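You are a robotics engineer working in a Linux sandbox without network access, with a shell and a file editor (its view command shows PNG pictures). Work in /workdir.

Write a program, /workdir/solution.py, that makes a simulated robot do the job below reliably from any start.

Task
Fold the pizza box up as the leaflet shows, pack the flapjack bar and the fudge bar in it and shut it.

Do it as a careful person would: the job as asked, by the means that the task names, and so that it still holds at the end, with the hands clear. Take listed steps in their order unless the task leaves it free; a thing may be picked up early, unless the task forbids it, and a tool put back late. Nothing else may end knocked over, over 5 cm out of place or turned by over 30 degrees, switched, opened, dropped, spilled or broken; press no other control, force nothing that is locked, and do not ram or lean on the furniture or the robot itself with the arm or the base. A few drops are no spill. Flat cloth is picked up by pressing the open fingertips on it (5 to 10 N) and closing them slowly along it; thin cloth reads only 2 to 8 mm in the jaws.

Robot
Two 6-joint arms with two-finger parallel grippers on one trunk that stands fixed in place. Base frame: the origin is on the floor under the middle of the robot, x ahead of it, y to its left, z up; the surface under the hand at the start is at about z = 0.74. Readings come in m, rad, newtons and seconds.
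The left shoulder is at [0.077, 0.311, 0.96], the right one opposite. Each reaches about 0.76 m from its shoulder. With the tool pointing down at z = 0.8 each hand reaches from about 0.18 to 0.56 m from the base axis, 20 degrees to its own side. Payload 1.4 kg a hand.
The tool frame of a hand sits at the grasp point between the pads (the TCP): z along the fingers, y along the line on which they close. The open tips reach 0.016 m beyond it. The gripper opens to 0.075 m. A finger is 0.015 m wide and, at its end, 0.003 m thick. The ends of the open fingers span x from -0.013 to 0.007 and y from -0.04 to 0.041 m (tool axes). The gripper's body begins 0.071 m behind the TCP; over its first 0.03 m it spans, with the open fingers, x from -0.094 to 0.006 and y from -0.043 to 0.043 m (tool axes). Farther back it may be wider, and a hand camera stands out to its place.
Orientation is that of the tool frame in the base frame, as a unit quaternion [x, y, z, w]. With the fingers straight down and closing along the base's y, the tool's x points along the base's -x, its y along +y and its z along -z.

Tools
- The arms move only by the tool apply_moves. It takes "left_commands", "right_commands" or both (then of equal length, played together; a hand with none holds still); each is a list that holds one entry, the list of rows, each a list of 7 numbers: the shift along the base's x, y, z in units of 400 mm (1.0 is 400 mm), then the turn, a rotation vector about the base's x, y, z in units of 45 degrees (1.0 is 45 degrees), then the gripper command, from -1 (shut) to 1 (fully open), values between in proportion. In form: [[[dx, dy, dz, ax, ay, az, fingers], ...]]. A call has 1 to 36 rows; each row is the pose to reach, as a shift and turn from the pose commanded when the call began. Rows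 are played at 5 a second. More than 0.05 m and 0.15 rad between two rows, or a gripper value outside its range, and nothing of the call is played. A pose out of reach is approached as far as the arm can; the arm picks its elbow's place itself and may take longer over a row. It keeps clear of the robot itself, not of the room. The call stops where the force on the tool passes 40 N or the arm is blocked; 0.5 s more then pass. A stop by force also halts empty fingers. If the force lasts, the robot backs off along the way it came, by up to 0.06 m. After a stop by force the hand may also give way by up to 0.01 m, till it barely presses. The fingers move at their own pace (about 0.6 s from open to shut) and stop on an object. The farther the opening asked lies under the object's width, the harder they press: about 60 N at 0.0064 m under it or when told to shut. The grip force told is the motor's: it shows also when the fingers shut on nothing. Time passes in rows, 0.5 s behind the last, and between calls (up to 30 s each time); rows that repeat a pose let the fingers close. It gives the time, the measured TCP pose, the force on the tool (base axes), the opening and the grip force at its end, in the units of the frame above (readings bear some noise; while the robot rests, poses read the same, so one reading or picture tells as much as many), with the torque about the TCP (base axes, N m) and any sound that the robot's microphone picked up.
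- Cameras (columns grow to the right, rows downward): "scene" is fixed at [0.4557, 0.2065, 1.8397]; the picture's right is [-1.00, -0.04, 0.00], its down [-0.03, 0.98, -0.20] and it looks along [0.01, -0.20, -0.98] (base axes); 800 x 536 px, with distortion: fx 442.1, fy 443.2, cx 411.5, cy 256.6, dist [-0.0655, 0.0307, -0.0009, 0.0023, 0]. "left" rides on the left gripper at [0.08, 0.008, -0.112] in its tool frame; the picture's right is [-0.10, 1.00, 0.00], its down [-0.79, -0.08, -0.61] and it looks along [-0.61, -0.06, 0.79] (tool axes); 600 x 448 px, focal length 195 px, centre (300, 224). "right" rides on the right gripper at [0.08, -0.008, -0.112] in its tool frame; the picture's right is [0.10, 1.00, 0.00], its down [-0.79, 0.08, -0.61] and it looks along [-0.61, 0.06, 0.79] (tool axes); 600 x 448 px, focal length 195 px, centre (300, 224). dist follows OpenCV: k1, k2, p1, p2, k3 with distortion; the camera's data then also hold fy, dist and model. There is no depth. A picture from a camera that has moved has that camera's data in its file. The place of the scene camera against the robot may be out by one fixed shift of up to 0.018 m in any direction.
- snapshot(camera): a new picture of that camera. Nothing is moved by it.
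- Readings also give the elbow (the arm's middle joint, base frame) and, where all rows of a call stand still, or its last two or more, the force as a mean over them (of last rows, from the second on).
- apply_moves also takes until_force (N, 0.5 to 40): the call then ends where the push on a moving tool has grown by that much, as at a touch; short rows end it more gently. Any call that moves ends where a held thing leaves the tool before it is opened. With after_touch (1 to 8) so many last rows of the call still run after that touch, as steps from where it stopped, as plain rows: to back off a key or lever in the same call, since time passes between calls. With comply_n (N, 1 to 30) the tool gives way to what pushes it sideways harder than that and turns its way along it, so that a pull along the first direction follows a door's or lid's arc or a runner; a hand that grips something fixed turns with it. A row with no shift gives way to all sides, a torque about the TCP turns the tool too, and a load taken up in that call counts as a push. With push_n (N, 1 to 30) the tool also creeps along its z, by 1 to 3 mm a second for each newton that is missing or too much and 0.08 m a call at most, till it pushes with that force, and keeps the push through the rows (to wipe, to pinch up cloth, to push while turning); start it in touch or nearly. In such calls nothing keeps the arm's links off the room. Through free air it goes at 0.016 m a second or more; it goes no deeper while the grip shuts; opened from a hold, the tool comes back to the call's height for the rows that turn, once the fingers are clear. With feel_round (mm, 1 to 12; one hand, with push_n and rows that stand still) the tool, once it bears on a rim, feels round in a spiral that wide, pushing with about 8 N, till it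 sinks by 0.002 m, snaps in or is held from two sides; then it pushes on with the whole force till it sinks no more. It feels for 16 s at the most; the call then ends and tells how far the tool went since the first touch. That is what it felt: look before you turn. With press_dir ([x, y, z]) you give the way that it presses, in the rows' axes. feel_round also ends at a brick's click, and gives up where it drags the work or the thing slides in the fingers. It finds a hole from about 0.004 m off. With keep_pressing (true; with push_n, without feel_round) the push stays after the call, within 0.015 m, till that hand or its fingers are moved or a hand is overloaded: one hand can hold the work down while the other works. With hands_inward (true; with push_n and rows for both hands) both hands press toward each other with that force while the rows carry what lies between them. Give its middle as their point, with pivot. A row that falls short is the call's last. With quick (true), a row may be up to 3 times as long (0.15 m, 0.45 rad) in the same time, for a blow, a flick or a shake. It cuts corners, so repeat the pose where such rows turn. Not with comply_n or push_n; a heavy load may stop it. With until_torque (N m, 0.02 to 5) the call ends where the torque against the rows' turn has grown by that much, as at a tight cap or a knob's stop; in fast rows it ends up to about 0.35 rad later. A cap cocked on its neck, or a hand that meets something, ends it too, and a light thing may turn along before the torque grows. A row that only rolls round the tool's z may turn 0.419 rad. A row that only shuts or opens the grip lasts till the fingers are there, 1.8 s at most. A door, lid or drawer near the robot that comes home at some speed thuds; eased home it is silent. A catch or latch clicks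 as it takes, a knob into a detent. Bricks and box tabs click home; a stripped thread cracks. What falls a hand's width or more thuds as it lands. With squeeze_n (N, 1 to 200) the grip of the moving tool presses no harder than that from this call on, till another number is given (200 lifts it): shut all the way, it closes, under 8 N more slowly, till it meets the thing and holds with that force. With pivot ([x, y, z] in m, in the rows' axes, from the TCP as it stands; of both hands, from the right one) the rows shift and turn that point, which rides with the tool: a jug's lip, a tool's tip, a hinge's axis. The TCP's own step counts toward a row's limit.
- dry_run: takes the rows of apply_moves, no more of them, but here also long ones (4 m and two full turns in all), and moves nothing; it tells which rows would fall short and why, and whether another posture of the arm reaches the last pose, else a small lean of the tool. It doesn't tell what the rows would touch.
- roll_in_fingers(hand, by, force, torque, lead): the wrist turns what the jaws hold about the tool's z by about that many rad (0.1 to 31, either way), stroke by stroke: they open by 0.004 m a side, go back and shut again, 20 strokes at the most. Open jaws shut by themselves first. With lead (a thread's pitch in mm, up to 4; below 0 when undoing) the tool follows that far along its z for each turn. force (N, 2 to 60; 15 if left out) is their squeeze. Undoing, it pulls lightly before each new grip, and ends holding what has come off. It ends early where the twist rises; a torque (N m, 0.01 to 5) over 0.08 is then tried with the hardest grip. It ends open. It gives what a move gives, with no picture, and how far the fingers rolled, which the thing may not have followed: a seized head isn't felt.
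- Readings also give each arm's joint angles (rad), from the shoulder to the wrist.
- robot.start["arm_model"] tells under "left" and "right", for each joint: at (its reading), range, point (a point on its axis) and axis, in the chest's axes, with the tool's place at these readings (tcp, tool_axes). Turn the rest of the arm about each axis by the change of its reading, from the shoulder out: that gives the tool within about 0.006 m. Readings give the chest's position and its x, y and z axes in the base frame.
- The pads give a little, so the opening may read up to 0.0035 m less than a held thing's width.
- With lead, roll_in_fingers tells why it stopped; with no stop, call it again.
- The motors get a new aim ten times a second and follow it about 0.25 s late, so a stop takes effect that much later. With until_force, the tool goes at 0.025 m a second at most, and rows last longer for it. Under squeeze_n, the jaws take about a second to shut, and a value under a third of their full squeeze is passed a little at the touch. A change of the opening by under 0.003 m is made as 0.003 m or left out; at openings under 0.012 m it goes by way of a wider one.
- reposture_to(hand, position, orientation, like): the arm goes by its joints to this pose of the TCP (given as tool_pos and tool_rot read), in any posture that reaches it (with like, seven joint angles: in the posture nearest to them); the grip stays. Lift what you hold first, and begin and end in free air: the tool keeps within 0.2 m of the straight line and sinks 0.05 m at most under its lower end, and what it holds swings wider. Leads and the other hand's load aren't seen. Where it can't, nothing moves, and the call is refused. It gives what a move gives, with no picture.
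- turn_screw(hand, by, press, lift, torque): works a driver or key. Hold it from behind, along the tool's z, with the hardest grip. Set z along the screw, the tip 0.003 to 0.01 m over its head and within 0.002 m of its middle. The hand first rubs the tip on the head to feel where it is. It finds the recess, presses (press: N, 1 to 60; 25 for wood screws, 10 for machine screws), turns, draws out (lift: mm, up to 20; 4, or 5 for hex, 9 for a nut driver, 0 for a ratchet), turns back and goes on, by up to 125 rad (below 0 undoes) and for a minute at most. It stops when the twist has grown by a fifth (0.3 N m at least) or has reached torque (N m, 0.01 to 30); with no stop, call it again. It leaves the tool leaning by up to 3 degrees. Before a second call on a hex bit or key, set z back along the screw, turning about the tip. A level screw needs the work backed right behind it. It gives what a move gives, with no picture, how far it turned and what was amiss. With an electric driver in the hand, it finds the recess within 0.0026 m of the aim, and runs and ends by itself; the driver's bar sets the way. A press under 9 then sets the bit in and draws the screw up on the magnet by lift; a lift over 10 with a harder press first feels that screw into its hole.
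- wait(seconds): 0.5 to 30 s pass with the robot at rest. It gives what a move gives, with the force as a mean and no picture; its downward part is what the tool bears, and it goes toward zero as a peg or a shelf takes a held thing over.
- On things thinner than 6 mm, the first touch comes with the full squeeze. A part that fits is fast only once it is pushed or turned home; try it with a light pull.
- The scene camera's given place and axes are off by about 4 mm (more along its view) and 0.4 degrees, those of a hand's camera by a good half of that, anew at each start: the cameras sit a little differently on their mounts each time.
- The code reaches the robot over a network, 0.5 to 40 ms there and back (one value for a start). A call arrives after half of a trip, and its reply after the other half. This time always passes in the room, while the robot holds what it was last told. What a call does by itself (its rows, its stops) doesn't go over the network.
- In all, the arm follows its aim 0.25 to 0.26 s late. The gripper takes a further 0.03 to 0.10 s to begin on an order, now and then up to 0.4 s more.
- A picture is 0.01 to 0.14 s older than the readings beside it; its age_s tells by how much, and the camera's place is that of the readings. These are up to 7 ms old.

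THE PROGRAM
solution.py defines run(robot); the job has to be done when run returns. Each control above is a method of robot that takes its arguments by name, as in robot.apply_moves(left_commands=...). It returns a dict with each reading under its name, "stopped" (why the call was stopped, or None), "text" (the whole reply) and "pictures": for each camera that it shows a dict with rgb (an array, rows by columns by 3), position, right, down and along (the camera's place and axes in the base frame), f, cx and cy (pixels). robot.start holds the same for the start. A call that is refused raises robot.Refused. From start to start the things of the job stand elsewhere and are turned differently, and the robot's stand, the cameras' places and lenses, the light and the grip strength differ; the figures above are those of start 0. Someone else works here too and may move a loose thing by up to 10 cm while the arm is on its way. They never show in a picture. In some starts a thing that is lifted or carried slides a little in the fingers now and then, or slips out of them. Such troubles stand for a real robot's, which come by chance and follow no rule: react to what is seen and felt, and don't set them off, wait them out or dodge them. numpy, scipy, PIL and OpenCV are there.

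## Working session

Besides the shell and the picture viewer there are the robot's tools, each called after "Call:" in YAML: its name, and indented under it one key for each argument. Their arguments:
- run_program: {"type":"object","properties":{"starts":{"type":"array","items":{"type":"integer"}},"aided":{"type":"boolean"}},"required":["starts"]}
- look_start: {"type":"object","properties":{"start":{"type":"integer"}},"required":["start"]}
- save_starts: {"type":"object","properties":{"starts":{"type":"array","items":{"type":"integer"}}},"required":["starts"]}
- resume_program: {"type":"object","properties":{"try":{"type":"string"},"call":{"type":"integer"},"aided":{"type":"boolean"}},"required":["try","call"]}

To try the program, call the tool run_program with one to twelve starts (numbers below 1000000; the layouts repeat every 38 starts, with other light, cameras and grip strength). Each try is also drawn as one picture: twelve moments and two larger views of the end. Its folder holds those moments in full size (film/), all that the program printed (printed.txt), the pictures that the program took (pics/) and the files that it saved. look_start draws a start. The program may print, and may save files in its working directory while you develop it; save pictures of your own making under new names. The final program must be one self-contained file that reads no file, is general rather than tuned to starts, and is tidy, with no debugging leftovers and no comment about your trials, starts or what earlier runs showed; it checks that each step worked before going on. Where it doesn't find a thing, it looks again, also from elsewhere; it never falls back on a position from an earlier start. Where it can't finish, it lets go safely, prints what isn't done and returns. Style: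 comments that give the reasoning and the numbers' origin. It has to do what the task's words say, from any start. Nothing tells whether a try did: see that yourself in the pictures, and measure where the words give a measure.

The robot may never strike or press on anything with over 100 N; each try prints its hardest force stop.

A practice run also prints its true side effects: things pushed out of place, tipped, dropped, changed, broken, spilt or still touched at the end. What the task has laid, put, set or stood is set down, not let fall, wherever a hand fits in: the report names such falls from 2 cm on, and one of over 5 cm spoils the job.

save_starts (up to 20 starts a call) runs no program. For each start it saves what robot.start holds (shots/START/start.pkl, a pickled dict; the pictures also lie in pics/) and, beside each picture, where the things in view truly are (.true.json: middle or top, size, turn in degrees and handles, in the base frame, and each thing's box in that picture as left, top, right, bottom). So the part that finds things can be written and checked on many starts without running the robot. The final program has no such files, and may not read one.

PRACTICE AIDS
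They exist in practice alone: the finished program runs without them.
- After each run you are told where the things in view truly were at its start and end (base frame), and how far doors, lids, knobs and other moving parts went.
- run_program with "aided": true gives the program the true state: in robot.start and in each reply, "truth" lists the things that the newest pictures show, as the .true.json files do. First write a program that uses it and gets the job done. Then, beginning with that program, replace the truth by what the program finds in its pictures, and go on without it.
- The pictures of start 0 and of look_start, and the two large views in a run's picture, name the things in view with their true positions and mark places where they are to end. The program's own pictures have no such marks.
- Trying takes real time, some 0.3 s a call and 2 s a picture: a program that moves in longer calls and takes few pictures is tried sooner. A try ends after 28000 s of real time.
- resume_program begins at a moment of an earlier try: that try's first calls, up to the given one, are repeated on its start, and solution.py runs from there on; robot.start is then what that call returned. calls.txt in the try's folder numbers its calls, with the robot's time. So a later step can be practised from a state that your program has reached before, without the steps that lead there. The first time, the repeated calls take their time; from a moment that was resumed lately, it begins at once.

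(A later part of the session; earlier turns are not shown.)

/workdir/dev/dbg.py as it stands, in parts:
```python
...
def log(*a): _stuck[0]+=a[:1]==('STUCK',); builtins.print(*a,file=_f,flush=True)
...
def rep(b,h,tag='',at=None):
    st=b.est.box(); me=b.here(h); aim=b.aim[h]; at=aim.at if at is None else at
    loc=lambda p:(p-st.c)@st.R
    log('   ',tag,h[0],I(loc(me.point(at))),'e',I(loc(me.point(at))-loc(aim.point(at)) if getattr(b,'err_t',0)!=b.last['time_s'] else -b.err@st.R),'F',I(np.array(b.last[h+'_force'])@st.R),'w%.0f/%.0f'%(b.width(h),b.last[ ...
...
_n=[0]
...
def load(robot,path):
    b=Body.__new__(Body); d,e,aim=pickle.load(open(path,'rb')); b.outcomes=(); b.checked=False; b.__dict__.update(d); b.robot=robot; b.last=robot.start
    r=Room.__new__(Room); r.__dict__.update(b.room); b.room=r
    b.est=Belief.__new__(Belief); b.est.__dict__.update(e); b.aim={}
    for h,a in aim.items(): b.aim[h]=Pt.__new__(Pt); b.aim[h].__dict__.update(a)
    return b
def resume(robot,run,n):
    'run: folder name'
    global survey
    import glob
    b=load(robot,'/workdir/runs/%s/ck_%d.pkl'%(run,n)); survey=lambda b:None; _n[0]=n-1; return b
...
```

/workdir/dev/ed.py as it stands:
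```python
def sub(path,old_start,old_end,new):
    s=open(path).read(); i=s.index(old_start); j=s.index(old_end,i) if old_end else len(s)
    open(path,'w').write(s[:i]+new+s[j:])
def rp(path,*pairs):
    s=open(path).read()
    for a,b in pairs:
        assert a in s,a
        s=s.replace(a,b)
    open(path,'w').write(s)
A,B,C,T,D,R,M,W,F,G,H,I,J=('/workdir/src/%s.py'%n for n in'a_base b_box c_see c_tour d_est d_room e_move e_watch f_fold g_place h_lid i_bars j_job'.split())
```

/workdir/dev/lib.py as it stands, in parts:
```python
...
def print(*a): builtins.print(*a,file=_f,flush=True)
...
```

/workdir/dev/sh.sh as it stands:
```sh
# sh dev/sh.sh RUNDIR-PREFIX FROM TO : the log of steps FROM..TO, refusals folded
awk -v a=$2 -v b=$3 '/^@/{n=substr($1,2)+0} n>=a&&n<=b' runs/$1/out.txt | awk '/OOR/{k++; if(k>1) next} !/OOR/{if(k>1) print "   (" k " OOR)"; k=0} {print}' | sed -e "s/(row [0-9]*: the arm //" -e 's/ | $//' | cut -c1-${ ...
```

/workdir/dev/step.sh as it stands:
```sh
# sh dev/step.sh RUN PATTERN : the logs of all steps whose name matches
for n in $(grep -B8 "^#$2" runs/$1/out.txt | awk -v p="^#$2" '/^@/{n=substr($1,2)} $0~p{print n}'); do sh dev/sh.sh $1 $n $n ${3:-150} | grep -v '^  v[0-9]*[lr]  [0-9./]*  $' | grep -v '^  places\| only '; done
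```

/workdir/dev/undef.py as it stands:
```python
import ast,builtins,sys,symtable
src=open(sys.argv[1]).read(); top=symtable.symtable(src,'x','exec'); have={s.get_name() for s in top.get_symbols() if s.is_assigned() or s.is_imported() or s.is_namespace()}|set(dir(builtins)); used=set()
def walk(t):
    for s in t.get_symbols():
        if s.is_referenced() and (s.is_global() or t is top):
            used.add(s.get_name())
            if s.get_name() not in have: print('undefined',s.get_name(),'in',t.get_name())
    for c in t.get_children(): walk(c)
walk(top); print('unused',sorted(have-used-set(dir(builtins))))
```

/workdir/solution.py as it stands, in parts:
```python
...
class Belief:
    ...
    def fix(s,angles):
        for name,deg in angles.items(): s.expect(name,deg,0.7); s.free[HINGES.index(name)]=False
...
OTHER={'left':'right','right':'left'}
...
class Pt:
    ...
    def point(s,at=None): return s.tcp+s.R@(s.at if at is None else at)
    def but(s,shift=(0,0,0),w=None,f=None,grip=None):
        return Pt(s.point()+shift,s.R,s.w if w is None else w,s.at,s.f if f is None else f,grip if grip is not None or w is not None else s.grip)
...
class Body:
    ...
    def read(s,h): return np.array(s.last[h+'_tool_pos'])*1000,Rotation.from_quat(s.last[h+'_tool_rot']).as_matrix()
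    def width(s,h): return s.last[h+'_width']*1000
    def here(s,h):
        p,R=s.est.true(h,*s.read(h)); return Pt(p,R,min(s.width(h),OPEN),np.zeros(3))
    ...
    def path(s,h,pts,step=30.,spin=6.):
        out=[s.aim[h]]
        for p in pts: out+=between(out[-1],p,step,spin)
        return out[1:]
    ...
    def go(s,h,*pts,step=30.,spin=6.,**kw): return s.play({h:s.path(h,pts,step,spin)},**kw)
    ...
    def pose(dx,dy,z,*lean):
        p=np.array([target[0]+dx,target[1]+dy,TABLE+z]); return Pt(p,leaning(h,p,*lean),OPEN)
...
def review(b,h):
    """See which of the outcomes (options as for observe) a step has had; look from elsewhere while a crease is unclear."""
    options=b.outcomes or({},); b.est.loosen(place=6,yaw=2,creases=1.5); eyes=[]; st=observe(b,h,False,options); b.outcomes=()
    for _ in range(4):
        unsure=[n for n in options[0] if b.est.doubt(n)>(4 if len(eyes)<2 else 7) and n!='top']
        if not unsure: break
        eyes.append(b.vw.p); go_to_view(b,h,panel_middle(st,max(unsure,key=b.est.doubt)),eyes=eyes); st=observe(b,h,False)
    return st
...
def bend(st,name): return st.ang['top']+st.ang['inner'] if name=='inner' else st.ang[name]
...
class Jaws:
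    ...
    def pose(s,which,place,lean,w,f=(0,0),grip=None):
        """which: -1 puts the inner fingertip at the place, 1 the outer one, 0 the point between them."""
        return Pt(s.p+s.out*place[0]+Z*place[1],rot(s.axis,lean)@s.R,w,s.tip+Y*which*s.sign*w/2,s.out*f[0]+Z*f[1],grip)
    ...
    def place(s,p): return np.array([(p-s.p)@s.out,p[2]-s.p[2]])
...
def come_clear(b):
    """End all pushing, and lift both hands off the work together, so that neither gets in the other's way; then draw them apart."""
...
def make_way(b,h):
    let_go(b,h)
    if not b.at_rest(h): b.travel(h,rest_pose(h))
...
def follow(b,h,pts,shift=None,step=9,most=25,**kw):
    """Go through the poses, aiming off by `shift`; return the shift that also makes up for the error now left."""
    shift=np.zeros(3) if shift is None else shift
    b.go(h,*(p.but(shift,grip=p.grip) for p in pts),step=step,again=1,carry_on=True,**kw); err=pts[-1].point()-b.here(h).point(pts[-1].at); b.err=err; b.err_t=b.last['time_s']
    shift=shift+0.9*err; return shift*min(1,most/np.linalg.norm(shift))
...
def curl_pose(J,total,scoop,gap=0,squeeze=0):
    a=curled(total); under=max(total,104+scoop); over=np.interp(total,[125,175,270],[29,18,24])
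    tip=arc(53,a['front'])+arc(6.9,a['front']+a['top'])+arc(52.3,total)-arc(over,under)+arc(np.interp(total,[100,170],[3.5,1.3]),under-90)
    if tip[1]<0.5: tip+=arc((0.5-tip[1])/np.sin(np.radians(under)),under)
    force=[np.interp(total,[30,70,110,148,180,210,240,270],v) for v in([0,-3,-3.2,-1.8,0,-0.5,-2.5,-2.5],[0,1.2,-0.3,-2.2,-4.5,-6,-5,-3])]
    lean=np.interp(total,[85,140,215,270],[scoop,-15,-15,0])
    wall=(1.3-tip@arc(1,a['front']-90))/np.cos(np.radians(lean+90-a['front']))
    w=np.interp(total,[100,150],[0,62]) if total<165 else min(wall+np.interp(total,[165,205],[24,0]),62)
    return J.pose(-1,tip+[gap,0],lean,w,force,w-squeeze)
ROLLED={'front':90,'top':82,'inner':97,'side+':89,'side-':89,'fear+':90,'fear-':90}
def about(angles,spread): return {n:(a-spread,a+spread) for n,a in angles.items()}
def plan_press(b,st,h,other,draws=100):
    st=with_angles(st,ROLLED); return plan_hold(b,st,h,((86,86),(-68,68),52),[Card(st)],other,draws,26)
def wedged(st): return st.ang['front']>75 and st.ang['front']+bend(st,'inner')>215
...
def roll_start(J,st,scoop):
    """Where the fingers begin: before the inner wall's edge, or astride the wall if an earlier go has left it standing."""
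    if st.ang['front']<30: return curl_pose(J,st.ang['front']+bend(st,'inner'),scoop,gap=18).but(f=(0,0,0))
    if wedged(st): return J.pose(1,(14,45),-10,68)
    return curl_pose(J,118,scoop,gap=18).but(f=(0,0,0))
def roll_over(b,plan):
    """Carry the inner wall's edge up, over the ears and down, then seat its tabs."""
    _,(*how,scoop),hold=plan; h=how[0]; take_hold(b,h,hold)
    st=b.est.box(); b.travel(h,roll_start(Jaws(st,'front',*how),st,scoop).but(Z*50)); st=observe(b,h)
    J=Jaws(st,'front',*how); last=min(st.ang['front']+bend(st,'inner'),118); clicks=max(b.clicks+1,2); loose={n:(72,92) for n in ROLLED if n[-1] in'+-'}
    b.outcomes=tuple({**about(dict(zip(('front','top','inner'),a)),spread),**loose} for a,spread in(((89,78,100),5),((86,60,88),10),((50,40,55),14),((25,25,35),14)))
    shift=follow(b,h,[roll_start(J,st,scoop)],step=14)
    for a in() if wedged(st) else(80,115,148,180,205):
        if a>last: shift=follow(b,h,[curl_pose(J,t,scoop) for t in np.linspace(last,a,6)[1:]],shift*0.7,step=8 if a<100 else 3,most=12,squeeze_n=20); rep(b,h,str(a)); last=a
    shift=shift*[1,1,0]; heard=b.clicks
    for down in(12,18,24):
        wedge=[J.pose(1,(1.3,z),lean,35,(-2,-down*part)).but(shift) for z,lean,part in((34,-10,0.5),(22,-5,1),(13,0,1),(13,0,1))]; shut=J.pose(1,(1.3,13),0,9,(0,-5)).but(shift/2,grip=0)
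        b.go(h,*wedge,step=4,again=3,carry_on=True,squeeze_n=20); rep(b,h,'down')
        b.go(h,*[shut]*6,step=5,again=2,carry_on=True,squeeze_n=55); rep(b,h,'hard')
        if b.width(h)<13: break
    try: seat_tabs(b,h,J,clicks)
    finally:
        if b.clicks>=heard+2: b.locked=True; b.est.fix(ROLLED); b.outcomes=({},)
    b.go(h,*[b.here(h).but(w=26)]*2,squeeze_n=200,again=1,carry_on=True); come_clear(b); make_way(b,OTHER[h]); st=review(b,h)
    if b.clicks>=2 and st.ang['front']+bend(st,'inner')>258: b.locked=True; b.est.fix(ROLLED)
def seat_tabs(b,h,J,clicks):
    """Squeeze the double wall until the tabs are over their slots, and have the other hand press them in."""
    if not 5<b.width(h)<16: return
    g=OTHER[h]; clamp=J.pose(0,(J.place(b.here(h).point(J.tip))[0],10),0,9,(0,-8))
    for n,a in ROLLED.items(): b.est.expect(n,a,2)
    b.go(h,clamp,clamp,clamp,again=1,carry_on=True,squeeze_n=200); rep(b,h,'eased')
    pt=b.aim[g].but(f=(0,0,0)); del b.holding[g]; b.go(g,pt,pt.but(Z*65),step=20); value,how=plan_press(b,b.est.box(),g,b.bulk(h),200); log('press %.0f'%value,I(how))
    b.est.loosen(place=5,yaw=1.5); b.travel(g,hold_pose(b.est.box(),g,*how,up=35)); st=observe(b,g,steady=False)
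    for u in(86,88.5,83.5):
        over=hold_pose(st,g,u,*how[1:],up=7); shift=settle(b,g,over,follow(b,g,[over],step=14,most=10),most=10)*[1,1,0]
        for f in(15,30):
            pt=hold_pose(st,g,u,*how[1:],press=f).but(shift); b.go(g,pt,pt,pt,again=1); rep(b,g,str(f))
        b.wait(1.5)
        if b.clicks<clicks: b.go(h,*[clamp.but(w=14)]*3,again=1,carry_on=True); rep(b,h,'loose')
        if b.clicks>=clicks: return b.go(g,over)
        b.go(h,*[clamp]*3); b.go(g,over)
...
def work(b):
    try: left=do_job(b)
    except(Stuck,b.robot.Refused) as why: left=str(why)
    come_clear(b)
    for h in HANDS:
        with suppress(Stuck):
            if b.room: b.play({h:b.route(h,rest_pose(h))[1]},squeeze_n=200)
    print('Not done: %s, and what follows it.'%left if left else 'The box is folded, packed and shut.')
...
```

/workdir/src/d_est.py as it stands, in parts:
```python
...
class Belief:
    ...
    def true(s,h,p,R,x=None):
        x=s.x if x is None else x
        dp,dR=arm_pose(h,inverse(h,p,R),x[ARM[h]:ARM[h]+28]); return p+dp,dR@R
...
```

```bash
cd /workdir; for r in 075_start0 075_start2 075_start16 072_start26 072_start9; do echo == $r; sh dev/step.sh $r roll 150 | grep -v '^  v\|^@' | head -24; done
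```

```text
== 075_start0
#roll the front 12:l,1,45,-20,-27 hold -41,5,0,11,5,-8 t662 cpu109
    hold r -47,9,1 e -7,5,-1 F -1,1,20 w0/45
    80 l 157,47,43 e 3,2,-2 F 4,-1,-3 w0/46 | front=12 top=15 inner=48
    115 l 122,47,70 e 0,2,2 F 4,2,0 w18/0 | front=45 top=17 inner=53
    148 l 79,46,77 e -4,1,3 F 3,5,2 w60/0 | front=82 top=14 inner=46 side-=80 fear+=88 fear-=88
    180 l 66,44,59 e 5,-1,-1 F 4,7,7 w57/0 | front=92 top=22 inner=71 fear+=101 fear-=100
    205 l 59,41,57 e 0,-4,11 F 6,8,13 w37/0 | top=20 inner=76
    down l 89,40,50 e -2,-7,36 F 6,5,24 w36/0 | top=17 inner=86 fear+=98 fear-=97
    hard l 89,39,48 e -3,-7,34 F 2,4,19 w14/46 | front=90 inner=119 side+=84 side-=84 fear+=90 fear-=90
    down l 91,44,16 e 0,-3,2 F 7,4,18 w35/0 | top=30 inner=115
    hard l 92,41,15 e 0,-4,1 F -1,-2,3 w8/55 | top=57 inner=123 side+=88 side-=88
    eased l 87,46,3 e 0,1,-8 F 0,-1,6 w10/8 | inner=121
press 11 86,-56,52,5,24,3
    15 r 83,-57,55 e -2,-1,0 F 0,0,14 w2/0 | top=62 inner=117
   !!  ['heard: click, click']
    30 r 80,-56,49 e -6,-1,-6 F 3,-2,27 w1/0 | top=80 inner=100
== 075_start2
#roll the front 10:l,1,45,-20,-36 hold -30,1,0,13,0,-40 t798 cpu150
    hold r -35,1,1 e -1,-1,-2 F -1,0,21 w0/40
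    80 l 157,43,45 e 4,-2,-1 F 6,-5,-1 w0/38 | front=17 top=12 inner=44
    115 l 118,42,74 e -4,-3,5 F 4,-3,2 w19/0 | front=56
    148 l 81,42,77 e -3,-2,3 F 2,-5,3 w60/0 | front=86 inner=42 fear+=89 fear-=89
    180 l 69,43,62 e 9,-2,2 F 1,0,8 w57/0 | front=92 top=25 inner=59 fear+=96 fear-=100
    205 l 67,43,57 e 8,-2,11 F 5,1,16 w37/0 | inner=73 fear-=98
    down l 89,40,35 e 4,-8,21 F 5,6,20 w35/10 | top=20 inner=105 side+=83 fear+=91 fear-=91
    hard l 87,39,36 e -2,-7,22 F 2,6,15 w21/52 | front=90 top=29 inner=115 side+=85 side-=85 fear+=90 fear-=90
    down l 90,46,1 e 4,-1,-14 F 5,-2,15 w36/15 | inner=117
    hard l 93,45,4 e 4,-1,-11 F 0,-4,2 w8/57 | top=56 inner=123 side+=87 side-=87
    eased l 90,45,3 e 1,1,-8 F 0,0,7 w12/1 | top=58 inner=121
press 8 86,-46,52,12,21,-31
    15 r 83,-49,56 e 0,-3,2 F 1,0,15 w1/0
   !!  ['heard: click, click']
    30 r 81,-49,52 e -3,-3,-3 F -1,2,26 w1/0 | top=80 inner=100
== 075_start16
#roll the front 11:l,1,45,-20,-36 hold -18,2,0,16,5,-23 t605 cpu116
   !! row 3 (right hand):  limit at 40 N (the readings ar 
    hold r -24,6,1 e -6,4,-1 F -2,0,22 w0/0
    80 l 154,46,43 e 0,1,-2 F 4,1,-3 w0/38 | front=19 top=13 inner=40
    115 l 117,46,74 e -6,1,5 F 4,-1,0 w18/0 | front=58 inner=38 side+=78 side-=78 fear+=80 fear-=80
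    148 l 84,46,75 e 0,1,1 F 2,4,2 w59/0 | front=87 top=10 inner=32 fear+=89 fear-=89
    180 l 69,45,63 e 9,0,3 F 4,3,7 w56/0 | front=94 top=24 inner=48 fear+=110 fear-=111
    205 l 66,46,59 e 7,1,14 F 7,7,15 w37/0 | top=33 fear+=112 fear-=113
    down l 99,48,55 e 12,3,41 F 9,7,27 w35/0 | top=37 inner=47 side+=80
    hard l 80,41,57 e -10,-4,43 F 0,5,18 w0/41 | top=43 inner=43 side+=81 side-=81
STUCK the box is not as expected
refind 0.74 400,-160,70 {}
#roll the front 13:l,1,45,-21,-40 hold -18,-2,0,17,0,-39 t722 cpu139
    hold r -24,3,1 e -7,7,-1 F -4,5,23 w0/40
    115 l 114,45,75 e -9,0,6 F 1,1,-1 w18/0 | front=64 fear+=83 fear-=85
    148 l 88,45,71 e 5,0,-3 F 3,3,3 w60/0 | front=84 top=25 inner=26 side-=82 fear+=88 fear-=88
    180 l 75,45,61 e 15,0,1 F 5,5,8 w57/0 | front=92 top=37 inner=42 fear+=97 fear-=100
    205 l 67,41,57 e 7,-4,11 F 7,5,13 w38/0 | top=40 inner=52
    down l 90,38,35 e 6,-9,21 F 7,4,19 w36/4 | top=28 inner=97 side+=83 fear+=92 fear-=92
    hard l 88,36,37 e -1,-10,22 F -1,-3,12 w19/47 | front=89 top=34 inner=113 side+=85 side-=85 fear+=90 fear-=90
    down l 91,56,0 e 7,9,-15 F 6,3,14 w36/4 | top=36 inner=111
    hard l 93,54,3 e 5,8,-11 F -4,-4,1 w8/52 | top=57 inner=122 side+=88 side-=88
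    eased l 90,53,2 e 1,8,-9 F -1,-2,4 w10/7
press 11 86,-46,52,6,24,9
== 072_start26
#roll the front 8:l,1,45,-28,-28 hold -42,4,0,11,5,-2 t665 cpu77
    hold r -47,9,0 e -6,5,-3 F -1,0,19 w0/39
    80 l 159,45,43 e 5,0,-2 F 3,1,-3 w0/41 | front=10 top=20 inner=46
    115 l 123,46,67 e 1,1,-1 F 5,0,0 w18/0 | front=40 top=24 inner=58
    148 l 81,46,77 e -3,1,3 F 2,2,2 w60/0 | front=78 top=20 inner=50 fear+=87
    180 l 63,45,58 e 2,0,-2 F 3,3,7 w56/0 | front=91 top=30 inner=69 fear+=95 fear-=96
   !! row 9 (left hand): the held thing left the tool|ose 
    205 l 58,43,46 e -1,-2,0 F 1,0,5 w37/2 | top=27 inner=91 fear+=92 fear-=92
    down l 88,43,36 e -5,-3,17 F 6,5,15 w28/14 | inner=109
    hard l 91,40,37 e -2,-6,20 F 2,2,11 w17/41 | top=39 inner=117 side+=86 side-=86 fear+=90 fear-=90
#roll the front 5:l,1,-20,-8,-40 hold -26,-1,0,21,7,-24 t721 cpu108
    hold r -31,3,0 e -5,5,-3 F -3,1,22 w0/41
    148 l 84,-16,70 e 0,4,-4 F 3,4,1 w60/0 | front=66 top=18 inner=74
    180 l 68,-17,56 e 8,3,-4 F 4,5,5 w57/0 | front=79 top=22 inner=86 fear+=96 fear-=93
    205 l 58,-21,38 e -2,-1,-8 F 2,5,2 w37/1 | front=88 top=25 inner=103 fear+=89 fear-=89
    down l 89,-20,29 e -1,4,10 F 5,3,8 w25/14 | top=35 inner=113 side+=85 side-=85
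    hard l 93,-23,29 e 2,-1,12 F 3,5,2 w8/49 | front=91 top=56 inner=123 side+=88 side-=88
    eased l 89,-24,5 e 1,-3,-7 F 1,1,3 w10/6 | top=57 inner=121
press -7 86,22,52,36,19,-97
    15 r 86,24,53 e 0,2,-2 F -5,4,18 w2/0 | back=-2 TILT3
    30 r 84,27,44 e -2,5,-10 F -8,6,30 w1/0 | top=65 inner=115 TILT4
   !!  ['heard: click, click']
    loose l 93,-25,4 e 4,-3,-7 F 0,-1,4 w14/0 | top=83 inner=97 TILT6
== 072_start9
#roll the front 6:l,1,45,-25,-37 hold -18,1,0,20,-2,-52 t853 cpu161
    hold r -23,2,3 e -4,2,0 F -4,2,23 w0/40
    80 l 155,43,42 e 1,-2,-3 F 3,0,0 w0/37 | front=15 top=13 inner=47
    115 l 120,43,71 e -2,-2,3 F 5,-4,0 w18/0 | front=51 inner=49
    148 l 82,44,76 e -1,-1,2 F 3,-6,2 w60/0 | front=80 side+=81 fear+=87 fear-=88
    180 l 67,44,62 e 7,-1,1 F 2,1,7 w57/1 | front=91 top=19 inner=70 fear+=92 fear-=93
    205 l 56,42,46 e -3,-3,1 F 0,0,6 w36/7 | top=17 inner=99 fear-=91
    down l 85,42,36 e -8,-9,17 F 3,5,16 w29/14 | top=21 inner=111 side+=83
    hard l 90,41,37 e -3,-7,20 F 1,7,9 w18/38 | top=33 inner=117 side+=85 fear+=90
#roll the front 6:l,1,43,-12,-33 hold -41,-1,0,17,-3,-46 t943 cpu182
    hold r -47,2,4 e -6,4,1 F -3,2,24 w0/39
    148 l 81,45,69 e -3,2,-6 F 2,-6,0 w60/0 | front=74 top=15 inner=76 side+=81 fear+=86 fear-=87
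    180 l 69,47,58 e 8,4,-2 F 1,3,4 w57/0 | front=82 top=18 inner=86 fear+=95
    205 l 58,45,40 e -2,2,-5 F 2,3,5 w37/1 | front=87 top=23 inner=104 side+=85 fear+=89 fear-=89
    down l 88,46,26 e -2,6,6 F 3,6,10 w24/13 | front=90 top=34 inner=118
    hard l 95,45,27 e 3,3,10 F -2,-2,2 w8/39 | top=56 inner=123 side+=87 side-=87
    eased l 90,44,15 e 0,1,4 F -3,-1,7 w8/52
press -1 86,-68,52,18,28,-53
    15 r 83,-67,56 e -2,0,2 F -3,2,18 w1/0 | TILT1
    30 r 79,-65,49 e -6,3,-6 F -4,3,29 w1/0 | TILT1
    loose l 87,47,6 e 0,3,-6 F -1,-2,3 w14/1 | top=71 inner=104 TILT1
   !!  ['heard: click, click']
    15 r 84,-68,54 e -5,1,0 F -4,3,17 w1/0 | top=82 inner=99
    30 r 81,-65,47 e -8,4,-7 F -4,3,29 w1/0 | TILT1
```

```bash
cd /workdir; ls runs/075_start6 | grep -v '^v\|^ck' ; ls runs/075_start6/film; grep -n -i 'wall\|tab' runs/075_start6/printed.txt | head; tail -5 runs/075_start6/calls.txt | cut -c1-200; python3 - <<'E'
import json,glob
f=sorted(glob.glob('shots/0/*.true.json')+glob.glob('shots/0/pics/*.true.json'))
print(f)
d=json.load(open([x for x in f if 'scene' in x][0]))
for t in (d if isinstance(d,list) else d.get('things',d)): print(str(t)[:330])
E
```

```text
calls.txt
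film
film.png
out.txt
pics
printed.txt
solution.py
00_0s.png
01_24s.png
02_73s.png
03_111s.png
04_192s.png
05_277s.png
06_433s.png
07_601s.png
08_761s.png
09_897s.png
10_1055s.png
11_1161s.png
473 1154.2 s apply_moves
474 1154.2 s snapshot
475 1159.7 s apply_moves
476 1160.5 s apply_moves
477 1161.2 s apply_moves
['shots/0/pics/000_left.true.json', 'shots/0/pics/000_right.true.json', 'shots/0/pics/000_scene.true.json']
{'name': 'pizza box', 'centre': [0.442, -0.146, 0.741], 'size': [0.173, 0.183, 0.003], 'yaw': 143.0, 'tilt': 0, 'foot_top_z': [0.74, 0.743], 'box': [374, 161, 463, 255]}
{'name': 'flapjack bar', 'centre': [0.533, 0.101, 0.748], 'size': [0.11, 0.048, 0.017], 'yaw': 121.0, 'tilt': 0, 'foot_top_z': [0.74, 0.757], 'box': [364, 277, 402, 326]}
{'name': 'pizza box inside', 'top': [0.441, -0.148, 0.743], 'size': [0.146, 0.146], 'yaw': 143.0}
{'name': 'fudge bar', 'centre': [0.609, 0.224, 0.748], 'size': [0.11, 0.048, 0.017], 'yaw': 173.0, 'tilt': 0, 'foot_top_z': [0.74, 0.757], 'box': [324, 338, 373, 365]}
{'name': 'pizza box right side', 'centre': [0.352, -0.077, 0.741], 'moves': 'turns', 'axis': [0.61, 0.79, 0.0], 'pivot': [0.373, -0.094, 0.741], 'now': 0.0, 'shut_open': [90.0, 0.0], 'box': [427, 212, 487, 268]}
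{'name': 'pizza box right back ear', 'centre': [0.281, -0.171, 0.741], 'handles': [[0.27, -0.191, 0.741]], 'moves': 'turns', 'axis': [-0.79, 0.61, 0.0], 'pivot': [0.298, -0.147, 0.741], 'now': 0.0, 'shut_open': [90.0, 0.0], 'box': [473, 194, 497, 215]}
{'name': 'pizza box back wall', 'centre': [0.37, -0.24, 0.741], 'moves': 'turns', 'axis': [-0.79, 0.61, 0.0], 'pivot': [0.386, -0.219, 0.741], 'now': -0.0, 'shut_open': [90.0, 0.0], 'box': [420, 146, 476, 202]}
{'name': 'pizza box right front ear', 'centre': [0.424, 0.016, 0.741], 'handles': [[0.441, 0.031, 0.741]], 'moves': 'turns', 'axis': [0.79, -0.61, 0.0], 'pivot': [0.405, -0.007, 0.741], 'now': -0.0, 'shut_open': [90.0, 0.0], 'box': [413, 255, 443, 283]}
{'name': 'pizza box right lid wing', 'centre': [0.218, -0.27, 0.741], 'handles': [[0.197, -0.27, 0.741]], 'moves': 'turns', 'axis': [0.61, 0.79, 0.0], 'pivot': [0.236, -0.28, 0.741], 'now': 0.0, 'shut_open': [90.0, 0.0], 'box': [498, 145, 531, 185]}
{'name': 'pizza box lid', 'centre': [0.301, -0.33, 0.741], 'moves': 'turns', 'axis': [-0.79, 0.61, 0.0], 'pivot': [0.354, -0.261, 0.741], 'now': 0.0, 'shut_open': [90.0, 0.0], 'box': [434, 103, 509, 155]}
{'name': 'pizza box front wall', 'centre': [0.514, -0.052, 0.741], 'moves': 'turns', 'axis': [0.79, -0.61, 0.0], 'pivot': [0.498, -0.073, 0.741], 'now': -0.0, 'shut_open': [90.0, 0.0], 'box': [360, 213, 426, 271]}
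{'name': 'pizza box wall top', 'centre': [0.532, -0.029, 0.741], 'moves': 'turns', 'axis': [0.79, -0.61, 0.0], 'pivot': [0.53, -0.031, 0.741], 'now': -0.0, 'shut_open': [90.0, 0.0], 'box': [360, 229, 412, 272]}
{'name': 'pizza box left back ear', 'centre': [0.46, -0.308, 0.741], 'handles': [[0.438, -0.32, 0.741]], 'moves': 'turns', 'axis': [-0.79, 0.61, 0.0], 'pivot': [0.479, -0.285, 0.741], 'now': 0.0, 'shut_open': [90.0, 0.0], 'box': [405, 137, 432, 161]}
{'name': 'pizza box left side', 'centre': [0.532, -0.215, 0.741], 'moves': 'turns', 'axis': [-0.61, -0.79, 0.0], 'pivot': [0.511, -0.199, 0.741], 'now': 0.0, 'shut_open': [90.0, 0.0], 'box': [360, 150, 419, 211]}
{'name': 'pizza box inner wall', 'centre': [0.55, -0.005, 0.741], 'handles': [[0.561, 0.009, 0.741]], 'moves': 'turns', 'axis': [0.79, -0.61, 0.0], 'pivot': [0.534, -0.026, 0.741], 'now': -0.0, 'shut_open': [90.0, 0.0], 'box': [347, 231, 411, 287]}
{'name': 'pizza box left lid wing', 'centre': [0.381, -0.395, 0.741], 'handles': [[0.386, -0.415, 0.741]], 'moves': 'turns', 'axis': [-0.61, -0.79, 0.0], 'pivot': [0.366, -0.38, 0.741], 'now': 0.0, 'shut_open': [90.0, 0.0], 'box': [432, 99, 472, 146]}
```

```bash
cd /workdir; cat dev/ed.py; cat dev/off.py; cat dev/mk.sh; for r in 075_start0 075_start2 075_start16 075_start6; do grep -B3 '^#roll' runs/$r/out.txt | grep '^@' | head -1; done; sh dev/step.sh 075_start16 roll 150 | tail -12; grep -i 'wall top\|inner wall' runs/075_start0/printed.txt | head -3; python3 - <<'E'
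import pickle,numpy as np
L=pickle.load(open('dev/layouts.pkl','rb')); print(type(L), (L[0] if not isinstance(L,dict) else next(iter(L.items()))))
E
```

```text
def sub(path,old_start,old_end,new):
    s=open(path).read(); i=s.index(old_start); j=s.index(old_end,i) if old_end else len(s)
    open(path,'w').write(s[:i]+new+s[j:])
def rp(path,*pairs):
    s=open(path).read()
    for a,b in pairs:
        assert a in s,a
        s=s.replace(a,b)
    open(path,'w').write(s)
A,B,C,T,D,R,M,W,F,G,H,I,J=('/workdir/src/%s.py'%n for n in'a_base b_box c_see c_tour d_est d_room e_move e_watch f_fold g_place h_lid i_bars j_job'.split())
import pickle,glob,json,sys,time
exec(''.join(open(f).read() for f in sorted(glob.glob('/workdir/src/[a-y]_*.py'))))
np.set_printoptions(suppress=True,linewidth=200,precision=1)
I=lambda v:','.join('%.0f'%x for x in np.ravel(v))
log=lambda *a:None
LAY=pickle.load(open('/workdir/dev/layouts.pkl','rb')); LAY[14]['edge']=(0,175); LAY[29]['edge']=(-45,172); LAY[34]['edge']=(-45,122); LAY[27]['edge']=(-45,125)
class R0: pass
def body(k):
    r=R0(); r.start=pickle.load(open(f'/workdir/shots/{k}/start.pkl','rb')); b=Body(r); L=LAY[k]; b.room=Room(L['edge'],L['leaf'],dict(L['bars']))
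    b.est.x[:2]=L['box'][:2]; b.est.x[5]=np.radians(L['box'][2]); b.aim={h:rest_pose(h) for h in HANDS}; return b
def fmt(r): return '%.0f:'%r[0]+','.join(x[0] if isinstance(x,str) else I(x) for x in r[1])
def at(place,ang={}): return State([*place[:2],TABLE],rot(Z,place[2]),ang)
def load(path):
    b=Body.__new__(Body); d,e,aim=pickle.load(open('/workdir/runs/'+path+'.pkl','rb')); b.__dict__.update(d)
    r=Room.__new__(Room); r.__dict__.update(b.room); b.room=r
    b.est=Belief.__new__(Belief); b.est.__dict__.update(e); b.aim={}
    for h,a in aim.items(): b.aim[h]=Pt.__new__(Pt); b.aim[h].__dict__.update(a)
    return b
def why(b,h,pt,card,touch=None,other=None,bar=None):
    "what limits a pose"
    q=inverse(h,pt.tcp,pt.R); P=arm_balls(h,q,pt.w); q=b.est.joints(h,pt.tcp,pt.R); m=150*(np.minimum(q-Q_LOW,Q_HIGH-q)-[0.05,0.05,0,0.1,0.15,0.1])
    out={'j%d'%(m.argmin()+1):m.min(),'elbow':150*(2.45-q[2]),'reach':2*(502-span(q))}
    gaps=card.gaps(P)-CARD_MARGIN; table=P[:,2]-TABLE-RADII-10*~SOFT
    if touch is not None:
        for n in touch: gaps[NAMES.index(n),SOFT]=np.inf
        table[DEPTH<25]=np.inf
    i,j=np.unravel_index(gaps.argmin(),gaps.shape); out['%s@%d'%(NAMES[i],DEPTH[j])]=gaps.min(); out['table@%d'%DEPTH[table.argmin()]]=table.min()
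    solid=(beyond(P,b.room.solids(bar))-RADII[:,None]).min(0)-[14,20,6,6][:len(b.room.solids(bar))]; out[['chest','leaf','bar','bar'][solid.argmin()]]=solid.min()
    if other is not None: out['other']=min(apart(P,other)-6,apart(arm_balls(h,q+pressing(h,q,pt),pt.w),other)-10)
    if np.linalg.norm(pt.f)>5: out['lag']=500*(MOST_LAG-abs(pressing(h,q,pt)[1]))
    return ' '.join('%s:%.0f'%(k,v) for k,v in sorted(out.items(),key=lambda f:f[1])[:2])
cd /workdir; cat src/[a-y]_*.py dev/dbg.py dev/e.py > solution.py; python3 -c "import ast;ast.parse(open('solution.py').read())"
@18 662.3
@22 797.8
@15 604.6
@25 750.5
    205 l 67,41,57 e 7,-4,11 F 7,5,13 w38/0 | top=40 inner=52
    down l 90,38,35 e 6,-9,21 F 7,4,19 w36/4 | top=28 inner=97 side+=83 fear+=92 fear-=92
    hard l 88,36,37 e -1,-10,22 F -1,-3,12 w19/47 | front=89 top=34 inner=113 side+=85 side-=85 fear+=90 fear-=90
    down l 91,56,0 e 7,9,-15 F 6,3,14 w36/4 | top=36 inner=111
    hard l 93,54,3 e 5,8,-11 F -4,-4,1 w8/52 | top=57 inner=122 side+=88 side-=88
    eased l 90,53,2 e 1,8,-9 F -1,-2,4 w10/7
press 11 86,-46,52,6,24,9
  v77r  0.96/96 top=59 inner=120 ERR top:83~2 inner:98~2
    15 r 81,-44,56 e -8,5,1 F -2,2,14 w2/0
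   !!  ['heard: click, click']
    30 r 78,-41,50 e -10,8,-5 F -1,0,29 w1/0 | top=82 inner=98
  v78l  0.90/157 top=88 inner=92 side+=89 side-=89 
<class 'dict'> (0, {'box': (np.float64(442.0), np.float64(-146.0), 53.0), 'edge': (-45.5, np.float64(168.0)), 'leaf': (np.float64(523.0), np.float64(-356.0), np.float64(-50.0)), 'bars': {'flapjack': (np.float64(533.0), np.float64(101.0), 121.0), 'fudge': (np.float64(609.0), np.float64(224.0), 173.0)}})
```

```bash
cd /workdir; cat > /tmp/p.py <<'E'
exec(open('/workdir/dev/ed.py').read())
rp(F,("over=np.interp(total,[125,175,270],[29,18,24])","over=np.interp(total,[80,125],[24,20])"),
("([0,-3,-3.2,-1.8,0,-0.5,-2.5,-2.5],[0,1.2,-0.3,-2.2,-4.5,-6,-5,-3])","([0,-3,-2.8,-0.6,1.5,2,-2.5,-2.5],[0,1.2,-0.5,-3.2,-6,-7,-5,-3])"))
sub(F,"    b.outcomes=tuple({**about(dict(zip","def seat_tabs",'''    b.outcomes=tuple({**dict(zip(('front','top','inner'),ranges)),**loose} for ranges in UNROLLED)
    shift=follow(b,h,[roll_start(J,st,scoop)],step=14)
    for a in() if wedged(st) else(80,115,148,180,205):
        if a>last: shift=follow(b,h,[curl_pose(J,t,scoop) for t in np.linspace(last,a,6)[1:]],shift*0.7,step=8 if a<100 else 3,most=12,squeeze_n=20); rep(b,h,str(a)); last=a
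    if last==205 and b.err[2]<-7:
        pt=curl_pose(J,205,scoop).but(shift*[1,1,0],f=J.out*5-Z*14); b.go(h,pt,pt,pt,step=3,again=1,carry_on=True); rep(b,h,'harder')
    heard=b.clicks; close_wall(b,h,J,shift*[1,1,0])
    try: seat_tabs(b,h,J,clicks)
    finally:
        if b.clicks>=heard+2: b.locked=True; b.est.fix(ROLLED); b.outcomes=({},)
    b.go(h,*[b.here(h).but(w=26 if b.locked else 60)]*2,squeeze_n=200,again=1,carry_on=True); come_clear(b); make_way(b,OTHER[h]); st=review(b,h)
    if b.clicks>=2 and st.ang['front']+bend(st,'inner')>258: b.locked=True; b.est.fix(ROLLED)
def close_wall(b,h,J,shift):
    """Work the jaws down over the double wall and squeeze it, in turns. Fingertips on the floor would jam, so they are lifted off it first."""
    for down in(10,16,22):
        wedge=[J.pose(1,(1.3,z),lean,35,(-1,-down*part)).but(shift) for z,lean,part in((34,-10,0.5),(22,-5,1),(16,0,1),(16,0,1))]
        b.go(h,*wedge,step=4,again=3,carry_on=True,squeeze_n=20); rep(b,h,'down'); deep=J.place(b.here(h).point(J.tip))[1]<20
        if deep: b.go(h,*[J.pose(1,(1.3,16),0,35).but(shift/2)]*3,again=1,carry_on=True); rep(b,h,'up')
        b.go(h,*[J.pose(1,(1.3,16),0,9,(0,0 if deep else -6)).but(shift/2,grip=0)]*6,step=5,again=2,carry_on=True,squeeze_n=55); rep(b,h,'hard')
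        if b.width(h)<13: break
''')
rp(F,("def about(angles,spread): return {n:(a-spread,a+spread) for n,a in angles.items()}\n","UNROLLED=(((84,94),(73,83),(95,105)),((74,92),(25,55),(85,120)),((38,66),(10,22),(20,85)),((10,40),(8,18),(15,55)))\n"))
E
python3 /tmp/p.py; cat >> dev/dbg.py <<'E'
def auto(robot,*runs):
    'resume from the checkpoint whose time matches'
    import glob
    for d in sorted(sum((glob.glob('/workdir/runs/%s*'%r) for r in runs),[])):
        if not os.path.exists(d+'/out.txt') or os.path.samefile(d,'.'): continue
        m=[int(l[1:].split()[0]) for l in open(d+'/out.txt') if l[0]=='@' and abs(float(l.split()[1])-robot.start['time_s'])<0.15]
        if m: log('resumed',d,m[0]); return resume(robot,os.path.basename(d),m[0])
    raise SystemExit('no checkpoint')
def only(robot,runs,n=1,until=lambda b:False):
    'resume and do n steps'
    global next_step
    b=auto(robot,*runs); first=_n[0]; ns=next_step
    next_step=lambda b:None if _n[0]>=first+n or until(b) else ns(b)
    work(b)
E
cat > dev/call.py <<'E'
import sys
for a in sys.argv[1:]:
    run,n=a.split(':'); t=[float(l.split()[1]) for l in open(f'/workdir/runs/{run}/out.txt') if l.startswith('@%s '%n)][0]
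    print(a,t,[l.split()[0] for l in open(f'/workdir/runs/{run}/calls.txt') if l.split()[0].isdigit() and abs(float(l.split()[1])-t)<0.11])
E
python3 dev/call.py 075_start6:25 075_start16:15 075_start2:22 075_start0:18 075_start2:33
echo "def run(robot): only(robot,['075'],2,lambda b:b.locked)" > dev/e.py; sh dev/mk.sh; python3 dev/undef.py solution.py
python3 - <<'E'
import pickle,numpy as np
L=pickle.load(open('dev/layouts.pkl','rb'))
out=[]
for k,l in L.items():
    for n,(x,y,a) in l['bars'].items():
        d=[(np.hypot(x-60,y-s),abs((a-np.degrees(np.arctan2(y-s,x-60))+90)%180-90)) for s in(300,-300)]
        if min(d)[0]>610: out.append((round(min(d)[0]),k,n[:3],round(min(d)[1]),round(max(d)[0]),round(max(d)[1])))
print(sorted(out))
E
```

```text
075_start6:25 750.5 ['329']
075_start16:15 604.6 ['247', '248']
075_start2:22 797.8 ['344', '345']
075_start0:18 662.3 ['283', '284']
075_start2:33 1227.8 ['540', '541']
unused ['I1', 'box_state', 'finger', 'run']
[(616, 11, 'fud', 83, 618, 25), (623, 8, 'fla', 4, 645, 60), (627, 12, 'fud', 34, 767, 16), (629, 4, 'fud', 45, 752, 6), (633, 28, 'fud', 86, 768, 36), (637, 32, 'fud', 5, 739, 46), (638, 8, 'fud', 67, 745, 16), (643, 33, 'fud', 36, 705, 17), (649, 9, 'fud', 61, 717, 67), (650, 24, 'fud', 49, 656, 76), (654, 29, 'fud', 58, 655, 4), (659, 31, 'fud', 67, 688, 14), (662, 19, 'fud', 20, 764, 69), (664, 2, 'fud', 87, 725, 42), (673, 27, 'fud', 63, 823, 71), (675, 3, 'fud', 66, 692, 14), (696, 13, 'fud', 55, 705, 74), (702, 21, 'fud', 49, 717, 1), (704, 10, 'fud', 14, 743, 35)]
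```

Call:
resume_program:
  try: "075_start6"
  call: 329
  aided: true

```text
start 6: the program ran to its end; ended at 840 s after 49 calls; force stops 0; side effects: none; picture: runs/076_start6/film.png
truly, at the start (base frame, m): pizza box middle [0.507, -0.208, 0.741], turned -151.0 degrees; flapjack bar middle [0.42, 0.098, 0.748], turned 2.0 degrees; pizza box inside top [0.508, -0.21, 0.743], turned -151.0 degrees; fudge bar middle [0.494, 0.229, 0.748], turned -23.0 degrees; pizza box right lid wing middle [0.531, -0.463, 0.741], turned to 0.0 degrees (shut 90.0, open 0.0); pizza box right back ear middle [0.465, -0.366, 0.741], turned to 0.0 degrees (shut 90.0, open 0.0); pizza box right side middle [0.408, -0.263, 0.741], turned to 0.0 degrees (shut 90.0, open 0.0); pizza box lid middle [0.619, -0.41, 0.741], turned to 0.0 degrees (shut 90.0, open 0.0); pizza box back wall middle [0.565, -0.312, 0.741], turned to -0.0 degrees (shut 90.0, open 0.0); pizza box lid flap middle [0.672, -0.505, 0.741], turned to 0.0 degrees (shut 90.0, open 0.0)
truly, at the end (base frame, m): pizza box middle [0.381, -0.217, 0.741], turned 172.0 degrees; flapjack bar middle [0.42, 0.098, 0.748], turned 2.0 degrees; pizza box inside top [0.381, -0.219, 0.743], turned 172.0 degrees; fudge bar middle [0.494, 0.229, 0.748], turned -23.0 degrees; pizza box right back ear middle [0.312, -0.294, 0.769], turned to 93.2 degrees (shut 90.0, open 0.0); pizza box right lid wing middle [0.246, -0.434, 0.742], turned to 0.1 degrees (shut 90.0, open 0.0); pizza box lid middle [0.348, -0.446, 0.741], turned to -0.0 degrees (shut 90.0, open 0.0); pizza box back wall middle [0.364, -0.334, 0.741], turned to -0.0 degrees (shut 90.0, open 0.0); pizza box left back ear middle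 [0.426, -0.31, 0.769], turned to 94.4 degrees (shut 90.0, open 0.0); pizza box right side middle [0.295, -0.204, 0.768], turned to 88.8 degrees (shut 90.0, open 0.0); pizza box lid flap middle [0.332, -0.553, 0.742], turned to 0.0 degrees (shut 90.0, open 0.0); pizza box left lid wing middle [0.449, -0.464, 0.742], turned to 0.1 degrees (shut 90.0, open 0.0); pizza box left side middle [0.467, -0.23, 0.768], turned to 88.8 degrees (shut 90.0, open 0.0); pizza box wall top middle [0.394, -0.129, 0.795], turned to 78.0 degrees (shut 90.0, open 0.0); pizza box right front ear middle [0.337, -0.121, 0.769], turned to 89.6 degrees (shut 90.0, open 0.0); pizza box inner wall middle [0.394, -0.133, 0.77], turned to 101.0 degrees (shut 90.0, open 0.0)
truly, parts that move: pizza box right lid wing turns from 90 (shut) to 0 (open) degrees: 0 at the start, 0 to 0.1 on the way, 0.1 at the end; pizza box right back ear turns from 90 (shut) to 0 (open) degrees: 0 at the start, -12.6 to 167.1 on the way, 93.2 at the end; pizza box right side turns from 90 (shut) to 0 (open) degrees: 0 at the start, 0 to 140.7 on the way, 88.8 at the end; pizza box lid turns from 90 (shut) to 0 (open) degrees: 0 at the start, -0.2 to 0.3 on the way, -0 at the end; pizza box back wall turns from 90 (shut) to 0 (open) degrees: -0 at the start, -0.4 to 2.2 on the way, -0 at the end; pizza box lid flap turns from 90 (shut) to 0 (open) degrees: 0 at the start, 0 to 0 on the way, 0 at the end; pizza box right front ear turns from 90 (shut) to 0 (open) degrees: -0 at the start, -12.6 to 151.8 on the way, 89.6 at the end; pizza box front wall turns from 90 (shut) to 0 (open) degrees: -0 at the start, -0.2 to 91.3 on the way, 89.6 at the end
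The box is folded, packed and shut.
```

Call:
resume_program:
  try: "075_start16"
  call: 248
  aided: true

```text
start 16: the program ran to its end; ended at 728 s after 55 calls; force stops 4, the hardest at 42 N; side effects: none; picture: runs/077_start16/film.png
truly, at the start (base frame, m): pizza box middle [0.387, -0.144, 0.741], turned 158.0 degrees; flapjack bar middle [0.295, 0.195, 0.748], turned 30.0 degrees; pizza box inside top [0.386, -0.145, 0.743], turned 158.0 degrees; fudge bar middle [0.592, 0.143, 0.748], turned 103.0 degrees; pizza box right side middle [0.282, -0.102, 0.741], turned to 0.0 degrees (shut 90.0, open 0.0); pizza box right back ear middle [0.238, -0.211, 0.741], turned to 0.0 degrees (shut 90.0, open 0.0); pizza box right front ear middle [0.325, 0.007, 0.741], turned to -0.0 degrees (shut 90.0, open 0.0); pizza box back wall middle [0.343, -0.254, 0.741], turned to -0.0 degrees (shut 90.0, open 0.0); pizza box inner wall middle [0.452, 0.021, 0.741], turned to -0.0 degrees (shut 90.0, open 0.0); pizza box wall top middle [0.442, -0.006, 0.741], turned to -0.0 degrees (shut 90.0, open 0.0); pizza box front wall middle [0.43, -0.034, 0.741], turned to -0.0 degrees (shut 90.0, open 0.0); pizza box left side middle [0.492, -0.186, 0.741], turned to -0.0 degrees (shut 90.0, open 0.0); pizza box right lid wing middle [0.204, -0.324, 0.741], turned to 0.0 degrees (shut 90.0, open 0.0); pizza box left back ear middle [0.448, -0.295, 0.741], turned to 0.0 degrees (shut 90.0, open 0.0); pizza box lid middle [0.301, -0.359, 0.741], turned to 0.0 degrees (shut 90.0, open 0.0); pizza box left front ear middle [0.535, -0.077, 0.741], turned to -0.0 degrees (shut 90.0, open 0.0)
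truly, at the end (base frame, m): pizza box middle [0.407, -0.146, 0.742], turned 158.0 degrees; flapjack bar middle [0.295, 0.195, 0.748], turned 30.0 degrees; pizza box inside top [0.406, -0.147, 0.743], turned 158.0 degrees; fudge bar middle [0.592, 0.143, 0.748], turned 103.0 degrees; pizza box lid middle [0.319, -0.36, 0.742], turned to -0.0 degrees (shut 90.0, open 0.0); pizza box right lid wing middle [0.223, -0.324, 0.742], turned to 0.1 degrees (shut 90.0, open 0.0); pizza box lid flap middle [0.278, -0.46, 0.742], turned to 0.0 degrees (shut 90.0, open 0.0); pizza box right back ear middle [0.316, -0.203, 0.773], turned to 91.6 degrees (shut 90.0, open 0.0); pizza box left lid wing middle [0.413, -0.402, 0.742], turned to 0.0 degrees (shut 90.0, open 0.0); pizza box back wall middle [0.362, -0.255, 0.742], turned to 0.0 degrees (shut 90.0, open 0.0); pizza box left back ear middle [0.43, -0.251, 0.772], turned to 89.0 degrees (shut 90.0, open 0.0); pizza box right side middle [0.322, -0.111, 0.768], turned to 80.1 degrees (shut 90.0, open 0.0); pizza box left side middle [0.491, -0.18, 0.768], turned to 81.0 degrees (shut 90.0, open 0.0); pizza box right front ear middle [0.384, -0.036, 0.773], turned to 80.6 degrees (shut 90.0, open 0.0); pizza box left front ear middle [0.5, -0.083, 0.772], turned to 80.3 degrees (shut 90.0, open 0.0)
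truly, parts that move: pizza box right side turns from 90 (shut) to 0 (open) degrees: 0 at the start, 0 to 142.3 on the way, 80.1 at the end; pizza box right back ear turns from 90 (shut) to 0 (open) degrees: 0 at the start, -13 to 166.6 on the way, 91.6 at the end; pizza box right front ear turns from 90 (shut) to 0 (open) degrees: -0 at the start, -12.8 to 145.3 on the way, 80.6 at the end; pizza box back wall turns from 90 (shut) to 0 (open) degrees: -0 at the start, -0.9 to 0.3 on the way, 0 at the end; pizza box inner wall turns from 90 (shut) to 0 (open) degrees: -0 at the start, -0.2 to 50.8 on the way, 24.4 at the end; pizza box wall top turns from 90 (shut) to 0 (open) degrees: -0 at the start, -0 to 39.8 on the way, 16.8 at the end; pizza box front wall turns from 90 (shut) to 0 (open) degrees: -0 at the start, -0.2 to 93.8 on the way, 16.4 at the end; pizza box left side turns from 90 (shut) to 0 (open) degrees: -0 at the start, -0 to 141.1 on the way, 81 at the end
The box is folded, packed and shut.
```

```bash
cd /workdir; for d in $(ls -d runs/076* runs/077* 2>/dev/null); do echo == $d; sh dev/sh.sh $(basename $d) 1 99 150 | grep -v '^  v[0-9]*[lr]  [0-9./]*  $'; done
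```

```text
== runs/076_start6
@25 750.5
#roll the front 12:l,1,45,-20,-40 hold -38,-47,0,-5,20,100 t750 cpu4
  v1r  0.91/154 inner=22 side+=81 side-=78 fear+=84 fear-=82 bear+=93 bear-=95 B380,-211,82 
    hold r -40,-46,1 e -4,0,-1 F -1,-3,20 w0/43
    80 l 159,46,44 e 5,1,-6 F 6,2,-2 w0/43 | front=16 top=10 inner=43
    115 l 115,47,79 e -4,2,3 F 5,3,2 w18/0 | front=60 inner=39
    148 l 80,46,78 e -1,1,1 F 5,4,4 w59/0 | front=86 inner=43 fear+=89 fear-=88
    180 l 67,46,61 e 5,1,1 F 6,3,9 w53/0 | front=91 top=14 inner=76 fear+=96 fear-=94
    205 l 68,47,56 e 8,2,11 F 8,6,17 w39/0 | inner=85 side-=80
    harder l 68,47,51 e 17,6,6 F 5,3,25 w36/0 | inner=94 fear+=94 fear-=92
    down l 89,45,39 e 4,4,22 F 7,4,18 w36/1 | top=17 inner=105 side+=82 side-=82 fear+=91
    hard l 86,42,40 e -3,-1,23 F 0,0,15 w22/44 | front=90 top=21 inner=116 side+=84 side-=84 fear+=90 fear-=90
    down l 90,46,16 e 5,5,-1 F 8,3,17 w34/6 | top=29
    up l 91,42,22 e 2,-1,4 F -3,-3,3 w36/0 | side+=86 side-=86
    hard l 93,41,21 e 4,-2,4 F -5,-2,1 w8/55 | top=56 inner=123 side+=88 side-=88
    eased l 88,43,11 e 0,-2,0 F -2,-2,7 w10/6 | inner=121
   !! row 7 (left hand): the held thing left the tool|ose 
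press 10 86,-55,52,-3,25,24
  v3r  0.91/80 top=60 ERR top:83~2 inner:98~2
    15 r 84,-56,58 e -2,-6,3 F 2,-6,11 w2/0 | inner=119
    30 r 83,-56,55 e -3,-6,0 F 1,0,22 w1/0 | top=62 inner=118
    loose l 88,43,5 e 4,-1,-6 F 2,2,-1 w14/0 | top=69 inner=110
    15 r 88,-57,57 e -1,-9,2 F 2,-5,11 w2/0 | inner=111
    30 r 85,-55,53 e -4,-7,-2 F 2,-5,23 w1/0 | top=77 inner=103
   !!  ['heard: click, click']
   !!  ['left OOR: row 5 would meet the other arm; short by 0.012 m and 0.0 rad)', 'right OOR: row 5 (row 5: the arm would meet the other arm; short b
   (2 OOR)
  v4l  0.93/172 inner=101 B381,-217,81 
== runs/077_start16
@15 604.6
#roll the front 11:l,1,45,-20,-40 hold -21,3,0,16,5,-18 t605 cpu3
  v1r  0.92/210 top=4 inner=21 side+=84 side-=84 fear+=71 fear-=73 bear+=92 bear-=89 B410,-136,67 
    hold r -27,6,2 e -5,3,-1 F -1,1,21 w0/40
    80 l 153,44,50 e -2,-1,-1 F 5,-4,-1 w0/40 | front=24 top=12 inner=38
    115 l 117,45,76 e -2,0,1 F 3,2,-1 w18/0 | front=59 inner=36 side+=78 side-=78 fear+=81 fear-=81
    148 l 85,45,76 e 4,0,-1 F 3,6,4 w60/0 | front=87 top=10 inner=33 fear+=89 fear-=89
    180 l 72,44,63 e 10,-1,3 F 3,2,10 w55/0 | front=94 top=23 inner=50 fear+=106 fear-=107
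    205 l 69,44,59 e 10,-1,14 F 6,7,15 w36/0 | top=31 fear+=108
    harder l 70,45,57 e 20,-2,11 F 3,4,21 w36/2 | fear-=109
    down l 101,46,57 e 17,-1,40 F 9,8,26 w35/0 | top=35 side+=80 fear+=110
    hard l 80,41,57 e -8,-5,40 F -1,3,18 w0/40 | top=40 inner=48 side-=81
  v3l  0.83/158 front=53 top=19 inner=27 side+=81 fear+=81 fear-=81 B407,-144,68 ERR front:84~3 top:41~7 inner:103~9
  v4l  0.78/115  ERR front:84~2 top:41~6 inner:103~6
  v5l  0.57/54  ERR front:84~2 top:41~6 inner:103~7
  v6l FAIL 0.37/59  ERR front:84~2 top:41~6 inner:103~7
STUCK the box is not as expected
refind 0.75 416,-124,68 {}
  v7r  0.70/201  ERR front:84~4 top:41~4 inner:103~4
  v8r  0.81/190  ERR front:84~4 top:41~4 inner:103~4
@16 685.4
#roll the front 11:l,1,45,-20,-33 hold -32,1,0,11,8,-11 t685 cpu16
  v9r  0.72/167  ERR front:84~4 top:41~5 inner:103~4
    hold r -35,4,2 e -1,3,-1 F 1,0,20 w0/39
  v10l  0.75/135  ERR front:85~2 top:41~6 inner:103~4
    down l 101,59,2 e 2,12,-15 F 3,3,6 w35/0 | front=0 top=17 inner=24
    up l 96,45,14 e 1,-1,-3 F 2,2,0 w35/0 | front=16
    hard l 93,44,17 e -2,-3,0 F -3,-2,0 w2/52 | fear+=90
  v11l  0.89/182 fear+=81 
```

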